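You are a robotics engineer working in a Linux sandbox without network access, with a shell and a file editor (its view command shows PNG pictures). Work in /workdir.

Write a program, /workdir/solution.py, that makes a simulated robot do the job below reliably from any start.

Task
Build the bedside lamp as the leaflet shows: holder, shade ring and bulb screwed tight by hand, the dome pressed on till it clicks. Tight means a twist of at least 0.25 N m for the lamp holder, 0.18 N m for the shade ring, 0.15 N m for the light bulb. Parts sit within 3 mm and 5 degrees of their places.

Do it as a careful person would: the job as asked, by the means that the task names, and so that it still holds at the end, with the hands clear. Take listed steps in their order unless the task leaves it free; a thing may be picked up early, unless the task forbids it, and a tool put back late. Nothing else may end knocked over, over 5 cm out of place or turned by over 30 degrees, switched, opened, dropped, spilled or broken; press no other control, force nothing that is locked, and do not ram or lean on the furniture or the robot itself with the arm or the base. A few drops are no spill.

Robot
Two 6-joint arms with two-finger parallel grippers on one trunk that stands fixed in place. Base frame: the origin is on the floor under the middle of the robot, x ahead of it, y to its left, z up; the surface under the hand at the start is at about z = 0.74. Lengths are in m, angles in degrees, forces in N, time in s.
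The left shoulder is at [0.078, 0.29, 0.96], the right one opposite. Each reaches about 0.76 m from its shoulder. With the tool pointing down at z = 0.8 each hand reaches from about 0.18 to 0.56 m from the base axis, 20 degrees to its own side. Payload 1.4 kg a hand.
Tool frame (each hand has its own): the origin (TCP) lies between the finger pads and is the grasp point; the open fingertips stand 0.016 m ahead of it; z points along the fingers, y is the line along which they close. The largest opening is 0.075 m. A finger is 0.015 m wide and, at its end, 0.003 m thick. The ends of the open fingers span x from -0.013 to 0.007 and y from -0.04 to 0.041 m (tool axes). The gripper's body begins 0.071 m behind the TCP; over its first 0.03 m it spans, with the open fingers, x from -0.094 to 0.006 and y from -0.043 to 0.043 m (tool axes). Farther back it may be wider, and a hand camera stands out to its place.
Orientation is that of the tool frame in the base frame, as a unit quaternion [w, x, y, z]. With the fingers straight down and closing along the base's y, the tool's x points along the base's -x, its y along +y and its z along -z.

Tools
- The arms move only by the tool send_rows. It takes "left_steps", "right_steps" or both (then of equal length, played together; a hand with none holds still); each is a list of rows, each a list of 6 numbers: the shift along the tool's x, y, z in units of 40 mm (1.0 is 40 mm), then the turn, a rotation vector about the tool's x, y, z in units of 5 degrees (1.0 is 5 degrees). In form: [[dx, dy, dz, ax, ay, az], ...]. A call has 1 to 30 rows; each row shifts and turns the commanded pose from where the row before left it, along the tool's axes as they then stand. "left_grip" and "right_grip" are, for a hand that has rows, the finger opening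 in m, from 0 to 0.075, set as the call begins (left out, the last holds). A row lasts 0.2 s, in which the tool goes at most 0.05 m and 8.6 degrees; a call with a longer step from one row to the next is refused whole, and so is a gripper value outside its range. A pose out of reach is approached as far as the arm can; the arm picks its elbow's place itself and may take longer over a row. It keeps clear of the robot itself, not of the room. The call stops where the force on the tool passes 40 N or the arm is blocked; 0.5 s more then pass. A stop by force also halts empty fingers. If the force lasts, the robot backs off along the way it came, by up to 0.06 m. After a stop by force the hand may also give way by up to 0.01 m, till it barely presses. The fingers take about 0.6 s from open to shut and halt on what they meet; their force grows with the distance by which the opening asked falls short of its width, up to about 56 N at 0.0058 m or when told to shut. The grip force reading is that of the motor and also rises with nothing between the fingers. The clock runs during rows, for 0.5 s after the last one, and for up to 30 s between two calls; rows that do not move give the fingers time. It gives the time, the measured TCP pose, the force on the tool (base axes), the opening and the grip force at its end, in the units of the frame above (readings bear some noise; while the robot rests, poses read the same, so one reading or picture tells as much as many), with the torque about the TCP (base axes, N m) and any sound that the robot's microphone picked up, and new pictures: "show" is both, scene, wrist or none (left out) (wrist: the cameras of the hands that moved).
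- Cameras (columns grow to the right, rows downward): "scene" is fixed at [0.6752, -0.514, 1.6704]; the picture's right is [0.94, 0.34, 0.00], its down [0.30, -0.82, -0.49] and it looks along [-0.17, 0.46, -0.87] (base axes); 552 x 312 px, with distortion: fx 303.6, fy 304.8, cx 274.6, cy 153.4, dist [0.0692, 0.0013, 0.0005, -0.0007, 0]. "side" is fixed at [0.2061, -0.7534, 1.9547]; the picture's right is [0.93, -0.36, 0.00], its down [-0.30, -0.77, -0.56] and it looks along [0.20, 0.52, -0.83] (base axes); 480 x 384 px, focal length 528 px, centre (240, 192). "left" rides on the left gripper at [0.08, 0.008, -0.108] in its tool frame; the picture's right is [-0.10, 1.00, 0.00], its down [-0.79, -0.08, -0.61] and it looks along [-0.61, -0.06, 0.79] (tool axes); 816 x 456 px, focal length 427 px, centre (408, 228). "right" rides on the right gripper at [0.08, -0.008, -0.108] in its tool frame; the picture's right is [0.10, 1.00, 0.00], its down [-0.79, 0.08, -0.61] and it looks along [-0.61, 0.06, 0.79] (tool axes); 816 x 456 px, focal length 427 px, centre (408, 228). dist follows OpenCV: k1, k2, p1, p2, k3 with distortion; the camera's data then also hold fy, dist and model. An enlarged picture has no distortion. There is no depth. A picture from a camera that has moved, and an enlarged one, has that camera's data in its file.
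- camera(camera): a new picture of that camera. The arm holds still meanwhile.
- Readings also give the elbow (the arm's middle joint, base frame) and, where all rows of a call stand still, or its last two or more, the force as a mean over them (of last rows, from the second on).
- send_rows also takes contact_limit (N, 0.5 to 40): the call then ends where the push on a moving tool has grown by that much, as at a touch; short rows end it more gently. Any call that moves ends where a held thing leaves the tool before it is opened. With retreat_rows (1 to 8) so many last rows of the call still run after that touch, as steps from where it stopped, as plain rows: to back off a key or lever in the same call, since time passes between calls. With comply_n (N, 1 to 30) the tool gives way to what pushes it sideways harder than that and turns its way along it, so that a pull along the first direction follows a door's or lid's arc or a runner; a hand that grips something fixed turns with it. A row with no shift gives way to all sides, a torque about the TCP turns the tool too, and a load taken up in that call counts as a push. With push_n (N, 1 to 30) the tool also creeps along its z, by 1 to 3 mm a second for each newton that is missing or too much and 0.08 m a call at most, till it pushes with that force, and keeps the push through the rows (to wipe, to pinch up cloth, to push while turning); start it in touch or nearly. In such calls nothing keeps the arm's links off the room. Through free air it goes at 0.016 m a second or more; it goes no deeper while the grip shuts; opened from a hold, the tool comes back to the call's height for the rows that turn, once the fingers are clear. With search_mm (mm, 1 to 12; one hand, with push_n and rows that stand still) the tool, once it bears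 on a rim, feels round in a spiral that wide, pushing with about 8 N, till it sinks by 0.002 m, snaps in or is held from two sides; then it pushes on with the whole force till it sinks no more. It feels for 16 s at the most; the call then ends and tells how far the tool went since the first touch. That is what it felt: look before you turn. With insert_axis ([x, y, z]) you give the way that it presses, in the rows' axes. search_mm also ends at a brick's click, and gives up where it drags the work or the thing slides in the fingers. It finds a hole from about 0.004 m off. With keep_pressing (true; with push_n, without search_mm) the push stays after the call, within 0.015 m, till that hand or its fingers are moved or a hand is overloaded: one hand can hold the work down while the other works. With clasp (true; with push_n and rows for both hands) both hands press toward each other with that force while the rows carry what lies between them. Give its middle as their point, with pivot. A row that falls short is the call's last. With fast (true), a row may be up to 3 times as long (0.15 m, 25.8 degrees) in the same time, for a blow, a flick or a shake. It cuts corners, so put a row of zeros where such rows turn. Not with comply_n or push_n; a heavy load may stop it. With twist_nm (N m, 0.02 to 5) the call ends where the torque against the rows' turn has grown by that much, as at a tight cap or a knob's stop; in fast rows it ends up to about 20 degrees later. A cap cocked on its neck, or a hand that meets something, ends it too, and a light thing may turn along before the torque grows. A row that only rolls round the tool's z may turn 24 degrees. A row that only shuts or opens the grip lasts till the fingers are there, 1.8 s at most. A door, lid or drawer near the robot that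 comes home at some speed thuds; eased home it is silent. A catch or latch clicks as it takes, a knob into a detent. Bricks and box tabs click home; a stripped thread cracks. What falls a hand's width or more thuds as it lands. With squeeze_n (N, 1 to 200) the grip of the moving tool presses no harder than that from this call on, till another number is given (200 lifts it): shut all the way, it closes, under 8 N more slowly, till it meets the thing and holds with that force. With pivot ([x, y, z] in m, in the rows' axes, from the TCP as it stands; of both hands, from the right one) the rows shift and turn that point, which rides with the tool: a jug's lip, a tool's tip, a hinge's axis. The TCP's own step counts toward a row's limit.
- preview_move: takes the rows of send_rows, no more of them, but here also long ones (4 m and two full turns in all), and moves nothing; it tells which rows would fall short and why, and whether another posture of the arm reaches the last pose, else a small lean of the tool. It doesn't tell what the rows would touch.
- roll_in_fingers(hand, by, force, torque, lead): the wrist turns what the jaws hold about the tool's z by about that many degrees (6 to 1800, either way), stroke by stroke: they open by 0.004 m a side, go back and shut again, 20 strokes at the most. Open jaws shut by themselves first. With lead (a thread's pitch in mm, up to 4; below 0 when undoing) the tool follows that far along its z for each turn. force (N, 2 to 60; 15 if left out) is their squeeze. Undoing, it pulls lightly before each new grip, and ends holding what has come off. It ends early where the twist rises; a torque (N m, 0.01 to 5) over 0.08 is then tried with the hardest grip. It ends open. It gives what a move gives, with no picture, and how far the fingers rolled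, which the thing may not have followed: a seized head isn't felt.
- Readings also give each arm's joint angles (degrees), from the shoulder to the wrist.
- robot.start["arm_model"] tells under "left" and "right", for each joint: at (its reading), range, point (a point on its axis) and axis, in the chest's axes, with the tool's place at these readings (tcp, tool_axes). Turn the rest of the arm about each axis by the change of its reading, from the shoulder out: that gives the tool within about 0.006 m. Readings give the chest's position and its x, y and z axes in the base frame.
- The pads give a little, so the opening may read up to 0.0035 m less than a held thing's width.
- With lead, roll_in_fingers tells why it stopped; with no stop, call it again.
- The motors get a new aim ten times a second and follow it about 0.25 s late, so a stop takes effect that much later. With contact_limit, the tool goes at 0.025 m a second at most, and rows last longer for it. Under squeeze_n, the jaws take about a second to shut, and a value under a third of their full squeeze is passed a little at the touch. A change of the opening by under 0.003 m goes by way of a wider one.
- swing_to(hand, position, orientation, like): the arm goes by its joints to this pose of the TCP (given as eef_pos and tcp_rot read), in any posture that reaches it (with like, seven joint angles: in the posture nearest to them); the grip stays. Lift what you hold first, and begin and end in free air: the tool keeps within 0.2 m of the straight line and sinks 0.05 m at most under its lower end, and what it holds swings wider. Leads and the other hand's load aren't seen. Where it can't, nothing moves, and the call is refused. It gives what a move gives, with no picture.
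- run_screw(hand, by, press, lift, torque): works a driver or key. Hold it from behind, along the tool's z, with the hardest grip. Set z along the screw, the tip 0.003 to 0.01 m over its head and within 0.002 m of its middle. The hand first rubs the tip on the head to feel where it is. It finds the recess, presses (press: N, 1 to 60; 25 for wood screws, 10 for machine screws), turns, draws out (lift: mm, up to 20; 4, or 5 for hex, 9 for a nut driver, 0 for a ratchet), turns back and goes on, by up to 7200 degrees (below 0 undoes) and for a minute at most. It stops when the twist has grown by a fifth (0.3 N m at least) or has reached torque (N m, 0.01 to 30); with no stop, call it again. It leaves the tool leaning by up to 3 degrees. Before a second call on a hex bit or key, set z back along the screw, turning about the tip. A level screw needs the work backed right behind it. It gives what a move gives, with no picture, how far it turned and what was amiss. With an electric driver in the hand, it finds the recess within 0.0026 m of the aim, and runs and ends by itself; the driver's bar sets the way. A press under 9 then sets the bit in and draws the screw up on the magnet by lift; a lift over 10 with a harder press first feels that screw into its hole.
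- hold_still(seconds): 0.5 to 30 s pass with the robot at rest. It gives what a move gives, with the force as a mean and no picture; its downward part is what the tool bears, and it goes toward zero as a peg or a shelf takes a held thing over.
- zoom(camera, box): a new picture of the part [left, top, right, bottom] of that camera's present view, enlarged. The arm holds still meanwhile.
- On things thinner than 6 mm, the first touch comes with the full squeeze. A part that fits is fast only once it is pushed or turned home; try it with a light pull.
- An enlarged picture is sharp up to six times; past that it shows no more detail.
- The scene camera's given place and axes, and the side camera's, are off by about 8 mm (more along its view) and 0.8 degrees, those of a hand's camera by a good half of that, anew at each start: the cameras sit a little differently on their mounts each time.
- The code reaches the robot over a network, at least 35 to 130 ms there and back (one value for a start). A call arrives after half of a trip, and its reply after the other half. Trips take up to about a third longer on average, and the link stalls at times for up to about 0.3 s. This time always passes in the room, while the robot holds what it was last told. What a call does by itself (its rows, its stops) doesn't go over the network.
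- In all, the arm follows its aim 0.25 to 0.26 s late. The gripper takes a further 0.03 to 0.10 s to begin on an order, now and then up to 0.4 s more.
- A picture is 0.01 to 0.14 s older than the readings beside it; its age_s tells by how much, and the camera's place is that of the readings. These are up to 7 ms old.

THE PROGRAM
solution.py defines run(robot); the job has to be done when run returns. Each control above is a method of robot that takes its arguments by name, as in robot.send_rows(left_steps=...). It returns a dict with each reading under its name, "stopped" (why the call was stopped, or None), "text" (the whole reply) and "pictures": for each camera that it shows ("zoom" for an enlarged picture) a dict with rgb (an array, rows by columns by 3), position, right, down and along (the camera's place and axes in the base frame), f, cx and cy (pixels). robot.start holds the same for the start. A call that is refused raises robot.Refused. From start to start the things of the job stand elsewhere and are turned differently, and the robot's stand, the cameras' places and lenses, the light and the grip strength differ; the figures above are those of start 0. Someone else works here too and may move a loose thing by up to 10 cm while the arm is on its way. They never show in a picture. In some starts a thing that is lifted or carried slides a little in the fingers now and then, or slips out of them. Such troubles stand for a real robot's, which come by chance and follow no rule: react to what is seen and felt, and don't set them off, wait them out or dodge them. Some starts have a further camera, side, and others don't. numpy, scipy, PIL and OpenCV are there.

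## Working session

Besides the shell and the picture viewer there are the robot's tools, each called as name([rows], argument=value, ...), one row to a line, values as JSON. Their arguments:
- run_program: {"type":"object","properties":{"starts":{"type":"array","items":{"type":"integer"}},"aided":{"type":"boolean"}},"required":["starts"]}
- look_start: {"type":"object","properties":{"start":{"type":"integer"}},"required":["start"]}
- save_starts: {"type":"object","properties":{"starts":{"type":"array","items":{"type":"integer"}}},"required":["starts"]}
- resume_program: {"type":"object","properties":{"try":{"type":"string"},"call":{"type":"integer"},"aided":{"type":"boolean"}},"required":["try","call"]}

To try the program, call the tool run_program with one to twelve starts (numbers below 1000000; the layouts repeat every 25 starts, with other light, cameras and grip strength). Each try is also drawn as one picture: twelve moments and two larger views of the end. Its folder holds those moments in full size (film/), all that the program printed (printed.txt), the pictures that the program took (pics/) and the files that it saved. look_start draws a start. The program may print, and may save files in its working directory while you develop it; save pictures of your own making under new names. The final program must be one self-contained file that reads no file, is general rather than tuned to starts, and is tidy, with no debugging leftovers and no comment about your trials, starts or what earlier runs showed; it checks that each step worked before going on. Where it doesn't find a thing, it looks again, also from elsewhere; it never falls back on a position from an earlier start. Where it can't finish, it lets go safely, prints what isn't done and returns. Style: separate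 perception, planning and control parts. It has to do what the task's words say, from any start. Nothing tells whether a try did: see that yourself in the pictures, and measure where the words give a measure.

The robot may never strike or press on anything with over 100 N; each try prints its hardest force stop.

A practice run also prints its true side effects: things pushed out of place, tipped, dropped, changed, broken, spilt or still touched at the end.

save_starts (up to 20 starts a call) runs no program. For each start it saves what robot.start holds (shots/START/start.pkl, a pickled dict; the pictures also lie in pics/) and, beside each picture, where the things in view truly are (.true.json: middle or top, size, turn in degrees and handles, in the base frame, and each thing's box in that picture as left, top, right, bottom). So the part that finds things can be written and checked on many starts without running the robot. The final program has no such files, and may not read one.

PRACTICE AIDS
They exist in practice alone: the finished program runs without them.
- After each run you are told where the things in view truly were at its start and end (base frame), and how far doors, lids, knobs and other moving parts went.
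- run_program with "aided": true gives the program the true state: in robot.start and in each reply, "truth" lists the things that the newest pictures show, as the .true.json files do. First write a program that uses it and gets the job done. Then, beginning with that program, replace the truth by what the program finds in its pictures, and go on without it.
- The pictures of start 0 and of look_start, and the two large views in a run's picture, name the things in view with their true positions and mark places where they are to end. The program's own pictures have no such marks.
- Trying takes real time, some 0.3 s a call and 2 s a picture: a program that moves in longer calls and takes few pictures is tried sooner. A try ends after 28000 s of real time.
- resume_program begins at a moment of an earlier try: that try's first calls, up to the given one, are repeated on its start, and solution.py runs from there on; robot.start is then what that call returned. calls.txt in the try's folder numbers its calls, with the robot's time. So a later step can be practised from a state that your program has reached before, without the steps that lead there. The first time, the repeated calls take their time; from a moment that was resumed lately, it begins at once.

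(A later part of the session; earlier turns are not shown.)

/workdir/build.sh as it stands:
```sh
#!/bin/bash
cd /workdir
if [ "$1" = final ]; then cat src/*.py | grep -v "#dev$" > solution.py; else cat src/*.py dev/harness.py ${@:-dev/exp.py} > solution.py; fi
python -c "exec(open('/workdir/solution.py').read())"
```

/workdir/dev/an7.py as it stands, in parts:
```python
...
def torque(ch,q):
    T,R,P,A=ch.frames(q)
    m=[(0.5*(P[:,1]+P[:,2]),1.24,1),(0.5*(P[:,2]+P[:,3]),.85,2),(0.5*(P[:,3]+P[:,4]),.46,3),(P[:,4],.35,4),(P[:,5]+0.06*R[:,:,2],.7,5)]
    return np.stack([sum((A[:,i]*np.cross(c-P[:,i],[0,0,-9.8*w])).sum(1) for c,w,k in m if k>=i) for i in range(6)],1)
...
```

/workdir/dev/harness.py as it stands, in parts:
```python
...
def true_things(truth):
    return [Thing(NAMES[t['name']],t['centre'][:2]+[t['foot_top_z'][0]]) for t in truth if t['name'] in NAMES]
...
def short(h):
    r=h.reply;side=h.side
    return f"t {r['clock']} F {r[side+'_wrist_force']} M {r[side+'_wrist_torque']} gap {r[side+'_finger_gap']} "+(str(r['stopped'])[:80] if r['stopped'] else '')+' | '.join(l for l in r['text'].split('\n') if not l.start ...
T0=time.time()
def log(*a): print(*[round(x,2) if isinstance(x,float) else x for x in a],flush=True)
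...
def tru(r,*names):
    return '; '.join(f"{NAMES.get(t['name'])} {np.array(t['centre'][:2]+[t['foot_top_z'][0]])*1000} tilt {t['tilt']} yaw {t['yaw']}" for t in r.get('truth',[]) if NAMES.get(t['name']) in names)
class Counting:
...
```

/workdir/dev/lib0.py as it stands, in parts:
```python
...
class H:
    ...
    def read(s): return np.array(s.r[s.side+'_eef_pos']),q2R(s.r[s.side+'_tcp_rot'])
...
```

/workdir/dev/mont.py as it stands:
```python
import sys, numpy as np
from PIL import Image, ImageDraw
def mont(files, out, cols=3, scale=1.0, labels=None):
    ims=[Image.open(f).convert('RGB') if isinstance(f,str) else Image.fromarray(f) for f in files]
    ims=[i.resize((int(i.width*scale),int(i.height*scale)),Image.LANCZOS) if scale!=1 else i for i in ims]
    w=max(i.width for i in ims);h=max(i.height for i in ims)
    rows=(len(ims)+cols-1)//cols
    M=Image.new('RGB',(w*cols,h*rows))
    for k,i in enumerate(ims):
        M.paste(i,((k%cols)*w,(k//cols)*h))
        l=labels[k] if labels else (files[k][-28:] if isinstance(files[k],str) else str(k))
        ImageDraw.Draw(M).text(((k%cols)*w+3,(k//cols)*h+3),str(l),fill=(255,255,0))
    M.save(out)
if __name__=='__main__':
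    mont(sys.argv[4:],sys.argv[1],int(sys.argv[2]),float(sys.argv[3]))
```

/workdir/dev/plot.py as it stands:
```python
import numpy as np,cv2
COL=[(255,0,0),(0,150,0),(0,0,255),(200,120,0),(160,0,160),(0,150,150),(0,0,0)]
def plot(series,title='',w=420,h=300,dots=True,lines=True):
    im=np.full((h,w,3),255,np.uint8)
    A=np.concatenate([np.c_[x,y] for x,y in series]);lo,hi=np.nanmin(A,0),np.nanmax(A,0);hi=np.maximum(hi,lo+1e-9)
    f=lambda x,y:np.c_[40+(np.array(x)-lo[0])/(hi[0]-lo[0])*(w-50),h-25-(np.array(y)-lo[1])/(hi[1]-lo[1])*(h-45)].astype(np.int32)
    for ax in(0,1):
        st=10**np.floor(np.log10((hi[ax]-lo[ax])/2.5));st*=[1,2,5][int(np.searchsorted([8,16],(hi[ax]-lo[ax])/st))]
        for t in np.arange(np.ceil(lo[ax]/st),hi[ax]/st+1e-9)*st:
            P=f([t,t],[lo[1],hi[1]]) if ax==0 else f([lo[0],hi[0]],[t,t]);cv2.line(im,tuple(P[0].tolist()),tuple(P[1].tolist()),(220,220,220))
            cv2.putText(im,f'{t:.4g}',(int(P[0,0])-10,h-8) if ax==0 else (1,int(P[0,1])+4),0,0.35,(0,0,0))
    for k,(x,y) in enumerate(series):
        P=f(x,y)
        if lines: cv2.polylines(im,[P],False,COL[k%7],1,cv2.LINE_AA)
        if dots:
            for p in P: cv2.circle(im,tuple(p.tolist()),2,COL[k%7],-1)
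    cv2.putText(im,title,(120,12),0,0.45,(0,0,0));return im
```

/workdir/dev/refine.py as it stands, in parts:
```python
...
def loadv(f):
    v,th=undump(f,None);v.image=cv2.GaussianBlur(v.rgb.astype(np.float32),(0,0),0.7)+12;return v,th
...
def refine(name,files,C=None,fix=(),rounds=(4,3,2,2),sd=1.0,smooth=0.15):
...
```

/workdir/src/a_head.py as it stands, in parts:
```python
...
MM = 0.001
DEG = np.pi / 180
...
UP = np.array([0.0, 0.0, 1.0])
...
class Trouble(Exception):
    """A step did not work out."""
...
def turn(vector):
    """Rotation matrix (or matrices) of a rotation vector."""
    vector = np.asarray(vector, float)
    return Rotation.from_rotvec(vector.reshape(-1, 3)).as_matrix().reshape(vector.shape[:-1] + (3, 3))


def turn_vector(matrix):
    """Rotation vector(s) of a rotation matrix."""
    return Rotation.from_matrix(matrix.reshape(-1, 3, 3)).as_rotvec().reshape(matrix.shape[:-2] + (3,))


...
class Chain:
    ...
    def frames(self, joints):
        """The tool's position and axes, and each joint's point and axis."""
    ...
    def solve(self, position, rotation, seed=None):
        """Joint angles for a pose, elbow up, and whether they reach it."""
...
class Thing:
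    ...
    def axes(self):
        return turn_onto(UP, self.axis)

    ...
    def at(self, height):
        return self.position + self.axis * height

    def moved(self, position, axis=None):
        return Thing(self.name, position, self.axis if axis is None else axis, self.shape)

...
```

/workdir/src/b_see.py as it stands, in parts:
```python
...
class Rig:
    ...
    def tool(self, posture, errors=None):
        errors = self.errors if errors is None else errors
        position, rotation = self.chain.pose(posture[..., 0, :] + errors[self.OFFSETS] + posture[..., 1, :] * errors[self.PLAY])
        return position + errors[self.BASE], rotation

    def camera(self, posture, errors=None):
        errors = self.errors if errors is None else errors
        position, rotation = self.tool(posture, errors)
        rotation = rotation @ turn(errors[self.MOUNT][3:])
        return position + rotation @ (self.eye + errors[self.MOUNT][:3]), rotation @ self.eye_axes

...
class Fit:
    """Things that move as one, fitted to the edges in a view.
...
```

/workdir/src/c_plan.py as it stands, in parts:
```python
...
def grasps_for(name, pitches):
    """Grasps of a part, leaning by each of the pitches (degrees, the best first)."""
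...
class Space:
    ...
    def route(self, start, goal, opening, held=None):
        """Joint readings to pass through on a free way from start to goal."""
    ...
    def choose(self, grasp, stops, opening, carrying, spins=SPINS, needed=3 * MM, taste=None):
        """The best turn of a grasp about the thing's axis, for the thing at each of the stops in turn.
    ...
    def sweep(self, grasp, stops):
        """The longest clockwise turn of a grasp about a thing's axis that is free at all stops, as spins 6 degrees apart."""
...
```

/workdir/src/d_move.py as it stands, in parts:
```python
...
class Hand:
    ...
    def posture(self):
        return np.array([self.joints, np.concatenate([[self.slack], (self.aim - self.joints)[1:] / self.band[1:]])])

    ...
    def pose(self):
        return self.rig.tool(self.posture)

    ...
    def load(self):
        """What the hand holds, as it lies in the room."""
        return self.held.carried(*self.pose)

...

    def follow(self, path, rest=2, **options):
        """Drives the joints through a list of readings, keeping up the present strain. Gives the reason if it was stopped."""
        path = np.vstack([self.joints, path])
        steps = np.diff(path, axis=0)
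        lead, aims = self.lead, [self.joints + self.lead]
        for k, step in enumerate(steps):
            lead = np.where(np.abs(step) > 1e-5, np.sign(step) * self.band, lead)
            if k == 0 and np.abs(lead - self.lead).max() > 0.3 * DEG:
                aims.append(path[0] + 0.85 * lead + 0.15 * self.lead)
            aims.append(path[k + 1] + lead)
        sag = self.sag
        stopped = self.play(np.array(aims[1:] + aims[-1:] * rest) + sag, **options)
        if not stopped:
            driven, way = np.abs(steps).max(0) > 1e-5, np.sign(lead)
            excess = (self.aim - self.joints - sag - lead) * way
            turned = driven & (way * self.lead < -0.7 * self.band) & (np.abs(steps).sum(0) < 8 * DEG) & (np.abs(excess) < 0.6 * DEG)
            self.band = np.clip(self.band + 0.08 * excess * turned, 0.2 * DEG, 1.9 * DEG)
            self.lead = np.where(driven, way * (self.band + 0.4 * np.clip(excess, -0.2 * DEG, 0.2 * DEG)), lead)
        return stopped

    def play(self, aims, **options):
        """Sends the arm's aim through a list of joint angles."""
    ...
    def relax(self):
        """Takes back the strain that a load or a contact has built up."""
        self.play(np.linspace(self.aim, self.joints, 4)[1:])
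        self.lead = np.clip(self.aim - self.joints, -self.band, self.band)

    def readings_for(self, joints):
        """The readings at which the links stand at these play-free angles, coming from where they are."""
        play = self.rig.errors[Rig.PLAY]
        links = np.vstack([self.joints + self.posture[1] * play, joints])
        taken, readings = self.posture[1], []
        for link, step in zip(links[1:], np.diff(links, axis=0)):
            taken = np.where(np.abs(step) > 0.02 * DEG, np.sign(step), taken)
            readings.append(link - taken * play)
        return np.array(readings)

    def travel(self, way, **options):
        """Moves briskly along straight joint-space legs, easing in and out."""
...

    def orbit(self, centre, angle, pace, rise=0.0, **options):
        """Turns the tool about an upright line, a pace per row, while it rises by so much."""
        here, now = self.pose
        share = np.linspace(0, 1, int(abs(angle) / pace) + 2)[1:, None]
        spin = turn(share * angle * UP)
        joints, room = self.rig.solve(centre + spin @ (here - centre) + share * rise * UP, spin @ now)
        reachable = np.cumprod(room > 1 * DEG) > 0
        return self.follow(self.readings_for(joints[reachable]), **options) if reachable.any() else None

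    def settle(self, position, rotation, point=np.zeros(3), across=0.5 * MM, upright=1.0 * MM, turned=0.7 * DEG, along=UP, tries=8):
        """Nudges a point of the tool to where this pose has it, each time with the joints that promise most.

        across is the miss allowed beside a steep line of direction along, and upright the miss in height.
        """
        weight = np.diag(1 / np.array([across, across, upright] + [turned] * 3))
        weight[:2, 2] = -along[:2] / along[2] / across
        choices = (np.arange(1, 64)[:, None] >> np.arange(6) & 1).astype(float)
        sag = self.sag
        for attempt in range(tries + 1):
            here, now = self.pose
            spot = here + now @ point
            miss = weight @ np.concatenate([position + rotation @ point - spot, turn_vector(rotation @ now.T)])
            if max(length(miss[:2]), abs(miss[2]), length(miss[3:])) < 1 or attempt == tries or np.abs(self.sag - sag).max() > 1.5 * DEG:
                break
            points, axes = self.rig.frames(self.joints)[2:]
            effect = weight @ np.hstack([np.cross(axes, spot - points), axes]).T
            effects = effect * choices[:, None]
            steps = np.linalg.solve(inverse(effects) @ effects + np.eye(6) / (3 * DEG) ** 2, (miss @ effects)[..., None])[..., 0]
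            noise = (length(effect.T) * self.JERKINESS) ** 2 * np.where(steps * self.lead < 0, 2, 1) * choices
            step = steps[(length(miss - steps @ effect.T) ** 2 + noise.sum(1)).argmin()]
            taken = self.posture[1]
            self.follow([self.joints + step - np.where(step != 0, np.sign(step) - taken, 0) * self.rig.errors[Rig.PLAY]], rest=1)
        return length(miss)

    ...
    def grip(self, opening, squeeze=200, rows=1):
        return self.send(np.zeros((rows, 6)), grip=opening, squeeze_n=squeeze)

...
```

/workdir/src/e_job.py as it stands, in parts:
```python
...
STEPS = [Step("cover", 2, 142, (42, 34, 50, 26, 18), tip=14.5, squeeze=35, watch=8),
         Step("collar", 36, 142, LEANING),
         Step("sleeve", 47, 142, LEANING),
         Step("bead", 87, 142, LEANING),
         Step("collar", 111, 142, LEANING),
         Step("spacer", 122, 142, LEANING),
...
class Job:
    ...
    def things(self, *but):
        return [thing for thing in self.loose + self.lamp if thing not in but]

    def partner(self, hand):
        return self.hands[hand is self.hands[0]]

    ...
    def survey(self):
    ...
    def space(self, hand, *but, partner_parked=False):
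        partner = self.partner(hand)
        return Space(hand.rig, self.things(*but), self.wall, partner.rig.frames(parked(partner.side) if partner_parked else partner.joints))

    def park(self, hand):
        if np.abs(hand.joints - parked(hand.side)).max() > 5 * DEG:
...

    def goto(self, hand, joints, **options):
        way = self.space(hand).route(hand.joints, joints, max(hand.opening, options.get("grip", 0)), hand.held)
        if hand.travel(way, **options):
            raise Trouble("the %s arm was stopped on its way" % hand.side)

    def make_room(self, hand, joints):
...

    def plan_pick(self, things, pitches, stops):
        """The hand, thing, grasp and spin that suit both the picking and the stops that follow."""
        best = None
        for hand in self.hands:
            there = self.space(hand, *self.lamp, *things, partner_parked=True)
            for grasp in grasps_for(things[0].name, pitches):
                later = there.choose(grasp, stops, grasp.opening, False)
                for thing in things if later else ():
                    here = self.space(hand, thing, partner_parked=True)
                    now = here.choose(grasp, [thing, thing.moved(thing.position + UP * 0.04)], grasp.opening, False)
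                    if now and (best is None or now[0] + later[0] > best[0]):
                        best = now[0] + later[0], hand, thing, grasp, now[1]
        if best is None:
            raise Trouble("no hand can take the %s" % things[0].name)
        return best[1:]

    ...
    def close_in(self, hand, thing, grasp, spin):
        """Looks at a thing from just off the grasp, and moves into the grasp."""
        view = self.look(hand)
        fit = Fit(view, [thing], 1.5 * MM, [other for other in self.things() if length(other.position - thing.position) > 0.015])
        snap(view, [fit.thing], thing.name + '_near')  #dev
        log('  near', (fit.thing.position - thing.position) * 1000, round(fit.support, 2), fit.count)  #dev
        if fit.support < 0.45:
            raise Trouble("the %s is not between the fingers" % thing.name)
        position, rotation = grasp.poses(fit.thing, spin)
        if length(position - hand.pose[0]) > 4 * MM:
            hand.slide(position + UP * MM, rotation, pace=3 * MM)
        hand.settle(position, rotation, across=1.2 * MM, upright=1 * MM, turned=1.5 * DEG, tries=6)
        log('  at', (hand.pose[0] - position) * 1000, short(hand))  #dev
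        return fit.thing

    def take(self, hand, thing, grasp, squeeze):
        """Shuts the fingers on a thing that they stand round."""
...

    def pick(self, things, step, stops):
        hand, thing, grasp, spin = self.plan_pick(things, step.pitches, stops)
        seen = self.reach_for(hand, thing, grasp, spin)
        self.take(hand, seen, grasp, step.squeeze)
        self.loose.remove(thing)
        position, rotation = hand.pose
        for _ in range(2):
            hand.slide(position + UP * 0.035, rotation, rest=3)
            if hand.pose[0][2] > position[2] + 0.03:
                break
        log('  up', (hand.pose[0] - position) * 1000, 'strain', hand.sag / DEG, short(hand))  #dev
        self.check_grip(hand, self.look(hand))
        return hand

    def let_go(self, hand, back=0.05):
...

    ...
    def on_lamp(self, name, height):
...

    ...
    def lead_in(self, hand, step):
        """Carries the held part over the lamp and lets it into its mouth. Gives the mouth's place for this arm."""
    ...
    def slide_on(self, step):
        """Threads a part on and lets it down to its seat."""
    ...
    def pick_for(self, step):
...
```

```bash
cd /workdir && cat runs/034_start22/printed.txt | cut -c1-260; ls runs/034_start22 runs/034_start22/pics | head -80; cat dev/load.py dev/refine.py
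```

```text
left fingers 0.92 [-0.  -0.1 -0.2 -1.  -0.1 -1.9] [ 0.3  1.6  2.2 -0.5 -2.5  9.9]
right fingers 0.94 [ 0.   0.2 -0.2 -2.9 -0.5  0.7] [-7.3 -3.   3.1  4.6  4.9 -4.4]
PICK holder right cost 0.0 q [ 16.5  15.7 127.4   9.8  92.8   3.2] local [ 1.1  0.1 -0.2] sup 0.86 323
  near [ 0.2 -0.5  0.2] 0.84 325
  at [-0.2  0.5  0.6] t 95.7 F [-2.5, -0.6, 0.6] M [0.04, 0.07, 0.0] gap 0.0588 
  up [-5.7 -2.3 34.1] strain [ 0.3 -0.1 -0.3 -0.3 -0.1  0.2] t 101.7 F [-0.3, 0.5, -3.1] M [0.03, -0.06, -0.01] gap 0.0348 
  inhand [-0.5  0.1  0.2] [-0.   0.3  0. ] sup 0.76 294 gap 34.8
MATE holder [ 21.2  45.   56.6  66.3  62.9 -61.5]
  inhand [-0.   0.1  0.2] [-0.2  0.1  0.1] sup 0.78 297 gap 34.8
    view own [-5.7  0.9 18.4] sup 0.78 297 0.82 44 tilt [0.6 0.4] => [-5.7  1.  18.4] +- [0.2 1.7 1.4] true [-5. -1. 15.]
    view obs [-5.5 -0.6 17.6] sup 0.74 187 0.72 57 tilt [0.7 1.5] => [-5.7 -0.3 18. ] +- [0.2 0.1 0.1] true [-5. -1. 15.]
  settled 0.57 t 116.7 F [4.4, 3.0, 0.1] M [-0.08, 0.04, -0.02] gap 0.0348 
  inhand [-0.  -0.1  0. ] [ 0.1 -0.  -0.1] sup 0.72 297 gap 34.8
    view own [ 1.5 -0.3  5.6] sup 0.72 297 0.95 22 tilt [-0.   0.1] => [1.3 0.  5.5] +- [0.2 0.4 0.4] true [1. 0. 4.]
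    view obs [ 1.4 -0.   5.8] sup 0.78 196 0.8 65 tilt [0.2 1.2] => [ 1.3 -0.   5.8] +- [0.2 0.1 0.1] true [1. 0. 4.]
  sunk [-0.  -0.3 -2.3] t 123.4 F [-1.6, -1.2, 3.5] M [-0.02, -0.06, 0.0] gap 0.0348 
  inhand [-0.1 -0.1  0.1] [ 0.2 -1.3 -0.1] sup 0.82 299 gap 34.8
    view own [ 0.2  0.1 -2.3] sup 0.82 299 0.92 25 tilt [ 0.5 -0.9] => [ 0.2  0.3 -2.3] +- [0.2 0.3 0.3] true [ 0.  0. -4.]
    view obs [ 0.3  0.  -2.3] sup 0.76 195 0.86 22 tilt [0.8 0.2] => [ 0.2  0.1 -2.3] +- [0.2 0.1 0.3] true [ 0.  0. -4.]
IN foot [500. -80. 740.] tilt 0 yaw -104.0; holder [500. -80. 878.] tilt 0 yaw -140.0
stroke 126.03 144 z 879.2
    [ 0.   0.5  0.3 -0.3  0.1  0.4] [-0.2 -0.3 -0.5] t 130.4 F [3.8, 0.9, 3.5] M [-0.04, 0.01, 0.08] gap 0.0348 
    [ 0.1  0.4  0.4 -0.3  0.2  0.5] [ 0.8 -1.  -0.9] t 132.6 F [4.2, 1.4, 2.7] M [0.02, -0.03, 0.13] gap 0.0348 
    [ 0.1  0.5  0.2  0.3 -0.1  0.6] [ 2.6 -1.5 -0.7] t 134.8 F [-3.4, -3.3, 1.5] M [-0.05, 0.09, 0.06] gap 0.0348 
    [ 0.1  0.4  0.2  0.3 -0.1  0.8] [ 2.7 -2.8 -0.4] t 137.2 F [-3.0, -2.2, 1.0] M [-0.05, 0.2, 0.1] gap 0.0348 
    [ 0.1  0.6 -0.2  0.8 -0.4  0.9] [ 2.8 -4.1 -0.3] t 139.4 F [-3.4, -3.8, 0.5] M [-0.14, 0.26, 0.09] gap 0.0348 
  end 126.03 foot [500. -80. 740.] tilt 0 yaw -104.0; holder [500. -80. 877.] tilt 0 yaw 95.0
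  near [-1.2  4.6  0.7] 0.62 331
  at [3.3 0.1 1.6] t 156.0 F [3.5, 1.9, 1.2] M [-0.06, 0.0, 0.03] gap 0.0591 
  regrip foot [500. -80. 740.] tilt 0 yaw -104.0; holder [500. -80. 877.] tilt 0 yaw 95.0
  inhand [ 0.5 -0.2  0.4] [-0.6 -1.   0.3] sup 0.81 279 gap 35.6
stroke 132.11 144 z 879.0
    [0. 0. 0. 0. 0. 0.] [ 0.5 -0.2 -0.2] t 167.5 F [-4.4, -1.1, -0.8] M [0.06, 0.33, -0.08] gap 0.036 stopped in row 5 (right hand): the torque grew by the amount asked; the commande
  end 152.45 foot [500. -80. 740.] tilt 0 yaw -104.0; holder [500. -80. 877.] tilt 0 yaw 87.0
   tight 2.31 [-0.  -0.4  1.  -1.6  0.6  2.8] t 169.1 F [1.2, 0.3, -0.3] M [0.06, 0.33, 0.0] gap 0.0358  
   tight -0.06 [-0.  -0.6  1.3 -1.8  0.6  3.1] t 170.3 F [3.5, 0.8, 0.0] M [0.06, 0.39, 0.04] gap 0.0358  
   tight -0.08 [ 0.  -0.7  1.7 -2.1  0.7  3.3] t 171.5 F [7.0, 1.5, 1.5] M [0.0, 0.42, 0.06] gap 0.0356  
   tight -0.77 [ 0.  -0.7  1.5 -1.6  0.6  3. ] t 172.7 F [6.9, 1.2, 1.9] M [0.04, 0.49, 0.08] gap 0.0356  foot [500. -80. 740.] tilt 0 yaw -104.0; holder [500. -80. 877.] tilt 0 yaw 87.0
   tight -0.03 [ 0.  -1.   2.  -1.9  0.7  3.3] t 174.1 F [5.0, 0.1, 0.0] M [0.01, 0.33, 0.09] gap 0.0356  
   tight 0.03 [ 0.1 -1.1  2.5 -2.2  0.8  3.6] t 175.3 F [4.3, -0.6, 0.2] M [0.0, 0.34, 0.03] gap 0.0356  
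   tight -0.41 [ 0.1 -1.2  2.5 -2.2  0.8  3.5] t 176.6 F [7.4, 1.5, 1.9] M [-0.05, 0.3, 0.07] gap 0.0356  
   tight -0.64 [ 0.1 -1.1  2.4 -1.9  0.8  3.3] t 177.8 F [8.1, 1.9, 2.6] M [0.01, 0.41, 0.11] gap 0.0356  foot [500. -80. 740.] tilt 0 yaw -105.0; holder [500. -80. 877.] tilt 0 yaw 86.0
   tight -0.66 [ 0.2 -1.   2.2 -1.6  0.8  3.1] t 179.1 F [7.9, 0.2, 1.9] M [-0.1, 0.45, 0.06] gap 0.0356  
   tight -0.14 [ 0.2 -1.   2.1 -1.5  0.8  3.2] t 180.3 F [8.1, 1.5, 3.3] M [-0.06, 0.45, 0.08] gap 0.0356  
   tight -0.25 [ 0.2 -0.8  1.8 -1.3  0.9  3.3] t 181.6 F [7.3, 2.4, 2.6] M [-0.06, 0.47, 0.06] gap 0.0356  
   tight -0.13 [ 0.2 -0.9  2.  -1.4  1.   3.5] t 182.8 F [8.0, 2.0, 3.3] M [-0.01, 0.49, 0.06] gap 0.0356  foot [500. -81. 740.] tilt 0 yaw -105.0; holder [500. -81. 877.] tilt 0 yaw 85.0
   tight -0.61 [ 0.3 -0.7  1.6 -1.1  0.9  3.3] t 184.2 F [7.6, 0.9, 1.3] M [-0.04, 0.47, 0.07] gap 0.0356  
   tight -0.4 [ 0.3 -0.7  1.6 -1.1  0.9  3.3] t 185.4 F [8.3, 0.6, 2.5] M [0.01, 0.47, 0.06] gap 0.0356  
DONE foot [500. -81. 740.] tilt 0 yaw -105.0; holder [500. -81. 877.] tilt 0 yaw 85.0
PICK shade right cost 0.0 q [-12.8  65.7  42.1  54.   69.6   6.4] local [ 0.4 -0.1 -0.1] sup 0.55 235
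  near [0.5 0.1 0.8] 0.14 316
real 176.53 cpu 28.96 {'send_rows': array([ 76. , 106.7]), 'camera': array([30. , 23.8]), 'zoom': array([3., 2.])}
Traceback (most recent call last):
  File "solution.py", line 1568, in run
    job.slide_on(STEPS[7])
    ~~~~~~~~~~~~^^^^^^^^^^
  File "solution.py", line 1445, in slide_on
    hand = self.pick_for(step)
  File "solution.py", line 1467, in pick_for
    return self.pick([thing for thing in self.loose if thing.name == step.name], step, stops)
           ~~~~~~~~~^^^^^^^^^^^^^^^^^^^^^^^^^^^^^^^^^^^^^^^^^^^^^^^^^^^^^^^^^^^^^^^^^^^^^^^^^
  File "solution.py", line 1348, in pick
    seen = self.reach_for(hand, thing, grasp, spin)
  File "solution.py", line 1321, in reach_for
    return self.close_in(hand, fit.thing, grasp, spin)
           ~~~~~~~~~~~~~^^^^^^^^^^^^^^^^^^^^^^^^^^^^^^
  File "solution.py", line 1330, in close_in
    raise Trouble("the %s is not between the fingers" % thing.name)
<run_path>.Trouble: the shade is not between the fingers
runs/034_start22:
calls.txt
film
film.png
pics
printed.txt
solution.py
v001_holder_hover.jpg
v001_holder_hover.pkl
v002_holder_near.jpg
v002_holder_near.pkl
v003_holder_held.jpg
v003_holder_held.pkl
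v004_holder_held.jpg
v004_holder_held.pkl
v005_holder_own.jpg
v005_holder_own.pkl
v006_holder_obs.jpg
v006_holder_obs.pkl
v007_holder_held.jpg
v007_holder_held.pkl
v008_holder_own.jpg
v008_holder_own.pkl
v009_holder_obs.jpg
v009_holder_obs.pkl
v010_holder_held.jpg
v010_holder_held.pkl
v011_holder_own.jpg
v011_holder_own.pkl
v012_holder_obs.jpg
v012_holder_obs.pkl
v013_holder_near.jpg
v013_holder_near.pkl
v014_holder_held.jpg
v014_holder_held.pkl
v015_shade_hover.jpg
v015_shade_hover.pkl
v016_shade_near.jpg
v016_shade_near.pkl

runs/034_start22/pics:
000_left.json
000_left.png
000_right.json
000_right.png
000_scene.json
000_scene.png
000_side.json
000_side.png
005_left.json
005_left.png
008_left.json
008_left.png
010_left.json
010_left.png
013_left.json
013_left.png
016_left.json
016_left.png
018_left.json
018_left.png
023_right.json
023_right.png
025_right.json
025_right.png
028_right.json
028_right.png
030_right.json
030_right.png
033_right.json
033_right.png
035_right.json
035_right.png
040_right.json
040_right.png
042_right.json
042_right.png
050_right.json
050_right.png
052_right.json
import glob
for f in sorted(glob.glob('/workdir/src/*.py'))+['/workdir/dev/harness.py']: exec(compile(open(f).read(),f,'exec'))
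from mont import mont
from plot import plot
from truth import truth
# refine a shape's corners from saved views: python dev/refine.py name globs...
exec(open('/workdir/dev/load.py').read())
import glob,re
src=open('/workdir/src/a_head.py').read()
class Rec:
    def __init__(s,c,col): s.c=np.array(c,float)
ns=dict(Shape=Rec,arc=arc);exec(src[src.index('SHAPES = {'):src.index('class Thing')],ns);CORN={k:v.c for k,v in ns['SHAPES'].items()}
def loadv(f):
    v,th=undump(f,None);v.image=cv2.GaussianBlur(v.rgb.astype(np.float32),(0,0),0.7)+12;return v,th
def weights(C,rz):
    a,b=C,np.roll(C,-1,0);d=b-a
    t=np.clip(((rz[:,None]-a)*d).sum(2)/np.maximum((d*d).sum(1),1e-9),0,1)
    k=length(rz[:,None]-a-t[...,None]*d).argmin(1);t=t[np.arange(len(k)),k]
    W=np.zeros((len(k),len(C)));W[np.arange(len(k)),k]+=1-t;W[np.arange(len(k)),(k+1)%len(C)]+=t;return W
def refine(name,files,C=None,fix=(),rounds=(4,3,2,2),sd=1.0,smooth=0.15):
    C0=(CORN[name] if C is None else np.array(C,float));C=C0.copy();n=len(C)
    data=[]
    for f in files:
        v,th=loadv(f)
        for t in th:
            if t.name==name: data.append([v,t,[o for o in th if o is not t]])
    for reach in rounds:
        S=Shape(C,'');H=np.zeros((2*n,2*n));g=np.zeros(2*n);sup=[]
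        for d in data:
            v,t,oth=d
            fit=Fit(v,[Thing(name,t.position,t.axis,S)],1*MM,oth,1*DEG);t=d[1]=fit.thing
            if fit.count<30 or fit.support<.35: continue
            sup.append(fit.support)
            P,N=v.outline(t,oth);px=v.focal/length(t.middle-v.position)*MM
            off,tr=v.seek(P,N,max(2,reach*px/3));lev=v.leverage(P,N)
            L=(P-t.position)@t.axes;rad=unit(L*[1,1,0])@t.axes.T
            W=weights(C,np.c_[length(L[:,:2]),L[:,2]]/MM)
            Js=np.hstack([W*(lev*rad).sum(1)[:,None],W*(lev@t.axis)[:,None]])*MM
            Jp=np.hstack([lev*MM,np.cross(P-t.middle,lev)*DEG])
            w=tr/(1+(off/max(.7,reach*px/8))**2)**2/max(1,px/3)**2
            A=Jp.T@(Jp*w[:,None])+np.eye(6)*.3;B=Jp.T@(Js*w[:,None]);Ai=np.linalg.inv(A)
            H+=Js.T@(Js*w[:,None])-B.T@Ai@B;g+=Js.T@(w*off)-B.T@Ai@(Jp.T@(w*off))
        H/=len(sup)**.5;g/=len(sup)**.5
        info=np.diag(H).copy()
        pr=np.ones(2*n)/sd**2;pr[:n][C0[:,0]==0]=1e6
        for k,ax in fix: pr[k+n*ax]=1e6
        Pm=np.diag(pr)
        seg=length(np.roll(C0,-1,0)-C0)
        for k in range(n):
            if seg[k]<6:
                for ax in(0,1):
                    e=np.zeros(2*n);e[k+n*ax]=1;e[(k+1)%n+n*ax]=-1;Pm+=np.outer(e,e)*smooth*10
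        C=C+np.linalg.solve(H+Pm,g+Pm@(C0-C).T.ravel()).reshape(2,n).T
        print(name,len(sup),'support %.3f'%np.mean(sup))
    for a,b,i in zip(C0,C,info.reshape(2,n).T): print('  (%.1f, %.1f) -> (%.2f, %.2f)  info %.0f %.0f'%(*a,*b,*i))
    return C,data
```

```bash
cd /workdir && tail -12 runs/034_start22/calls.txt | cut -c1-900; rm -f view/a.png; python dev/mont.py view/a.png 2 0.8 runs/034_start22/v015_shade_hover.jpg runs/034_start22/v016_shade_near.jpg; ls runs/034_start22/film
```

```text
98 182.8 s send_rows
99 182.9 s camera
100 184.2 s send_rows
101 185.4 s send_rows
102 186.6 s send_rows
103 187.8 s send_rows
104 191.0 s send_rows
105 191.2 s camera
106 198.3 s send_rows
107 198.6 s camera
108 201.7 s send_rows
109 201.8 s camera
00_0s.png
01_22s.png
02_36s.png
03_64s.png
04_95s.png
05_113s.png
06_127s.png
07_140s.png
08_156s.png
09_173s.png
10_183s.png
11_202s.png
```

View /workdir/view/a.png

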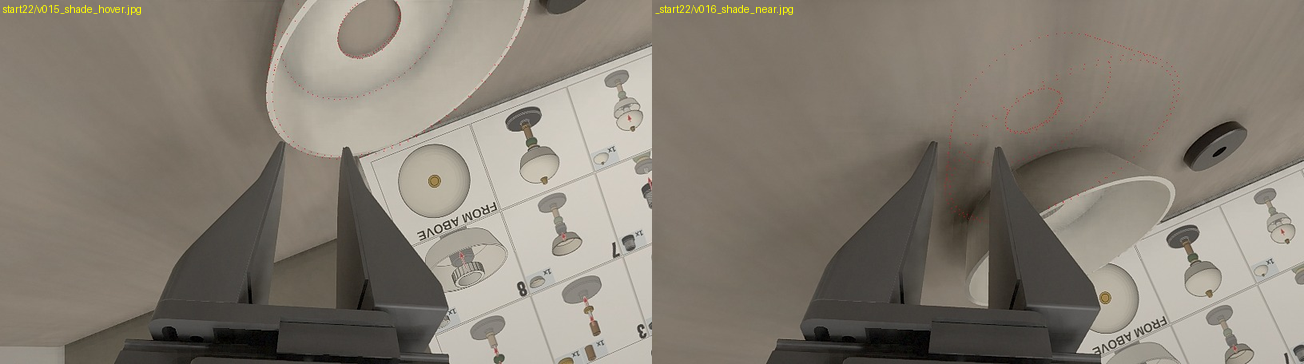

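```bash
cd /workdir && cat > dev/t3.py <<'E'
exec(open('/workdir/dev/refine.py').read())
import json
for f,j in (('v015_shade_hover','107_right'),('v016_shade_near','109_right')):
    v,th=loadv(f'runs/034_start22/{f}.pkl')
    d=json.load(open(f'runs/034_start22/pics/{j}.json'))
    print(v.posture[0]/DEG,v.posture[1]);print(v.position*1000,v.axes[:,2]*100,v.tool[0]*1000,th[0].position*1000);print(d)
E
python dev/t3.py
```

```text
Traceback (most recent call last):
  File "/workdir/dev/t3.py", line 5, in <module>
    d=json.load(open(f'runs/034_start22/pics/{j}.json'))
                ~~~~^^^^^^^^^^^^^^^^^^^^^^^^^^^^^^^^^^^
FileNotFoundError: [Errno 2] No such file or directory: 'runs/034_start22/pics/107_right.json'
```

```bash
cd /workdir && ls runs/034_start22/pics | tail -8; sed -i "s/'107_right'/sorted(os.listdir('runs\/034_start22\/pics'))[-4][:-5]/; s/'109_right'/sorted(os.listdir('runs\/034_start22\/pics'))[-2][:-5]/; s/import json/import json,os/" dev/t3.py; python dev/t3.py
```

```text
119_scene.json
119_scene.png
125_scene.json
125_scene.png
127_right.json
127_right.png
130_right.json
130_right.png
[-12.   78.   17.2  64.3  69.5   7.9] [ -1.   -9.3  33.5 -16.2   2.1   5.1]
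[ 501.3 -362.1  895.2] [ 87.5   7.9 -47.7] [ 622.4 -355.2  824.9] [ 632.5 -292.5  739.9]
{'position': [0.5115, -0.3664, 0.8896], 'right': [0.1132, 0.9322, 0.3436], 'down': [0.4867, -0.3535, 0.7988], 'along': [0.8661, 0.0768, -0.4938], 'f': 427.0, 'cx': 408.0, 'cy': 228.0, 'age_s': 0.025}
[-12.4  59.2  60.5  41.5  69.7   6.7] [-1.  -2.7 10.  -6.4  2.3  3.7]
[ 461.6 -358.8  869.1] [ 87.5   8.4 -47.7] [ 582.6 -351.4  798.9] [ 633.1 -292.5  740.7]
{'position': [0.4698, -0.3623, 0.8655], 'right': [0.1077, 0.9355, 0.3364], 'down': [0.5033, -0.3432, 0.793], 'along': [0.8573, 0.0839, -0.5078], 'f': 427.0, 'cx': 408.0, 'cy': 228.0, 'age_s': 0.049}
```

```bash
cd /workdir && python - <<'E'
import re
p='src/d_move.py';s=open(p).read()
s=s.replace('''np.concatenate([[self.slack], (self.aim - self.joints)[1:] / self.band[1:]])])''','''np.concatenate([[self.slack], np.clip((self.aim - self.joints) / self.band, -3, 3)[1:]])])''')
s=s.replace('''    def follow(self, path, rest=2, **options):
        """Drives the joints through a list of readings, keeping up the present strain. Gives the reason if it was stopped."""''','''    def follow(self, path, rest=2, keep=1.0, **options):
        """Drives the joints through a list of readings, keeping up a share of the present strain. Gives the reason if it was stopped."""''')
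s=s.replace('''        sag = self.sag
        stopped = self.play(np.array(aims[1:]''','''        sag = self.sag * keep
        stopped = self.play(np.array(aims[1:]''')
s=s.replace('''    def readings_for(self, joints):''','''    def recount(self):
        """In free air there is no strain: if some shows, the count of the aim is off. Tells whether it was."""
        off = np.abs(self.sag).max() > 1.0 * DEG
        if off:
            self.aim = self.joints + self.lead
            self.command = self.rig.chain.pose(self.aim)
        return off

    def readings_for(self, joints):''')
a=s.index('    def orbit(');b=s.index('    def settle(')
s=s[:a]+'''    def orbit(self, thing, angle, pace, shift, **options):
        """Turns the tool about a thing's axis, a pace per row, while that axis shifts."""
        here, now = self.pose
        share = np.linspace(0, 1, int(abs(angle) / pace) + 2)[1:, None]
        spin = turn(share * angle * thing.axis)
        joints, room = self.rig.solve(thing.middle + spin @ (here - thing.middle) + share * shift, spin @ now)
        reachable = np.cumprod(room > 1 * DEG) > 0
        return self.follow(self.readings_for(joints[reachable]), **options) if reachable.any() else None

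'''+s[b:]
open(p,'w').write(s)
p='src/e_job.py';s=open(p).read()
s=s.replace('''        way = self.space(hand).route(hand.joints, joints, max(hand.opening, options.get("grip", 0)), hand.held)
        if hand.travel(way, **options):
            raise Trouble("the %s arm was stopped on its way" % hand.side)
''','''        for _ in range(3):
            way = self.space(hand).route(hand.joints, joints, max(hand.opening, options.get("grip", 0)), hand.held)
            if hand.travel(way, **options):
                raise Trouble("the %s arm was stopped on its way" % hand.side)
            if hand.held is not None or not hand.recount():
                return
            log('RECOUNT', hand.side, (hand.joints - joints) / DEG)  #dev
''')
s=s.replace('''    def plan_pick(self, things, pitches, stops):''','''    def plan_pick(self, things, step, stops):''')
s=s.replace('''            for grasp in grasps_for(things[0].name, pitches):
                later = there.choose(grasp, stops, grasp.opening, False)
                for thing in things if later else ():
                    here = self.space(hand, thing, partner_parked=True)
                    now = here.choose(grasp, [thing, thing.moved(thing.position + UP * 0.04)], grasp.opening, False)
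                    if now and (best is None or now[0] + later[0] > best[0]):
                        best = now[0] + later[0], hand, thing, grasp, now[1]
''','''            for grasp in grasps_for(step.name, step.pitches):
                later = there.choose(grasp, stops, grasp.opening, False)
                merit = later and later[0] + (0.3 * len(there.sweep(grasp, stops)) if step.twist else 0)
                for thing in things if later else ():
                    here = self.space(hand, thing, partner_parked=True)
                    now = here.choose(grasp, [thing, thing.moved(thing.position + UP * 0.04)], grasp.opening, False)
                    if now and (best is None or now[0] + merit > best[0]):
                        best = now[0] + merit, hand, thing, grasp, now[1]
''')
s=s.replace("self.plan_pick(things, step.pitches, stops)","self.plan_pick(things, step, stops)")
s=s.replace("fit = Fit(view, [thing], 1.5 * MM, [other","fit = Fit(view, [thing], 2 * MM, [other")
open(p,'w').write(s)
E
cat > dev/exp.py <<'E'
Job.first_look=lambda s:true_things(s.robot.start['truth'])
def T(job,*names):
    job.robot.camera(camera='scene');return tru(job.robot.last,*names)
def twist_of(hand):
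    tcp,tool,points,axes=hand.rig.frames(hand.joints);c=hand.load.middle
    J=np.hstack([np.cross(axes,c-points),axes]).T
    return -np.linalg.solve(J,[0,0,0,0,0,1])@(hand.sag*[80,80,80,20,10,10])
def screw(job,step,lead,squeeze,turns=16):
    hand=job.pick_for(step)
    mouth=job.lead_in(hand,step)
    job.park(job.partner(hand))
    log('IN',T(job,'foot',step.name))
    total=0
    load=hand.load;load=load.moved(load.position,UP)
    spins=job.space(hand,*job.lamp).sweep(hand.grasp,[load,load.moved(job.lamp[0].at(step.seat))])
    now=turn_vector(hand.pose[1]@hand.grasp.rotation.T)[2]
    angle=(now-spins[-1])%(2*np.pi);n=int(angle/(45*DEG))+1;drift=np.zeros((n,3))
    log('strokes of',angle/DEG,len(spins)*6,hand.side)
    hand.grip(0,squeeze)
    while total<turns*2*np.pi:
        start=hand.load;rec=[];tight=False
        for k in range(n):
            load=hand.load
            st=hand.orbit(load,-angle/n,7*DEG,drift[k]-UP*(1.5*MM+lead*angle/n/6.28),keep=0);total+=angle/n
            drift[k]=(hand.load.middle-load.middle)*[1,1,0]
            rec.append('%s%.2f/%.2f'%(drift[k]*1000,hand.torque[2],twist_of(hand)))
            if st or 'ound' in hand.reply['text']: log('  !!',hand.reply['text'][:400])
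            if hand.torque[2]>0.25: tight=True;break
        log(' str %.0f'%(total/DEG),'z %.1f %.1f'%(start.position[2]*1000,hand.load.position[2]*1000),*rec,hand.sag/DEG,'t',hand.reply['clock'])
        if tight:
            log('  T0',T(job,'foot','holder',step.name))
            hand.orbit(hand.load,min(70*DEG,(k+1)*angle/n),7*DEG,0*UP,keep=0)
            log('  undone',short(hand),T(job,'foot','holder',step.name))
            R0=hand.pose[1]
            for j in range(18):
                hand.orbit(hand.load,-6*DEG,3*DEG,0*UP,keep=0)
                log('   tight %.1f %.2f'%(turn_vector(hand.pose[1]@R0.T)[2]/DEG,twist_of(hand)),hand.sag/DEG,short(hand),T(job,'foot',step.name) if j%2 else '')
            break
        hand.relax();load=hand.load
        hand.grip(hand.grasp.opening,rows=1)
        hand.orbit(load,angle,8*DEG,-drift.sum(0),rest=3,keep=0)
        seen=job.close_in(hand,start.moved(start.position-UP*lead*angle/6.28,UP),hand.grasp,now)
        log('  regrip',T(job,'foot',step.name))
        job.take(hand,seen,hand.grasp,squeeze)
    hand.relax();z=hand.load.position[2];job.let_go(hand);job.lamp.append(job.on_lamp(step.name,step.seat))
    log('DONE',z*1000,T(job,'foot',step.name))

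def run(robot):
    import os
    start=int(os.getcwd().split('start')[-1])
    robot=Counting(robot);job=Job(robot)
    sq={14:10,5:20,12:35,18:15,20:20,24:15,10:20}.get(start,20)
    try:
        job.survey()
        if start in(14,5,18):
            for step in STEPS[:6]: job.slide_on(step)
        screw(job,STEPS[6],1*MM,sq)
        job.slide_on(STEPS[7])
        screw(job,STEPS[8],2*MM,sq)
        screw(job,STEPS[9],3*MM,sq)
    finally: log('real',time.time()-T0,'cpu',time.process_time(),robot.spent)
E
./build.sh
```

```text
(no output)
```

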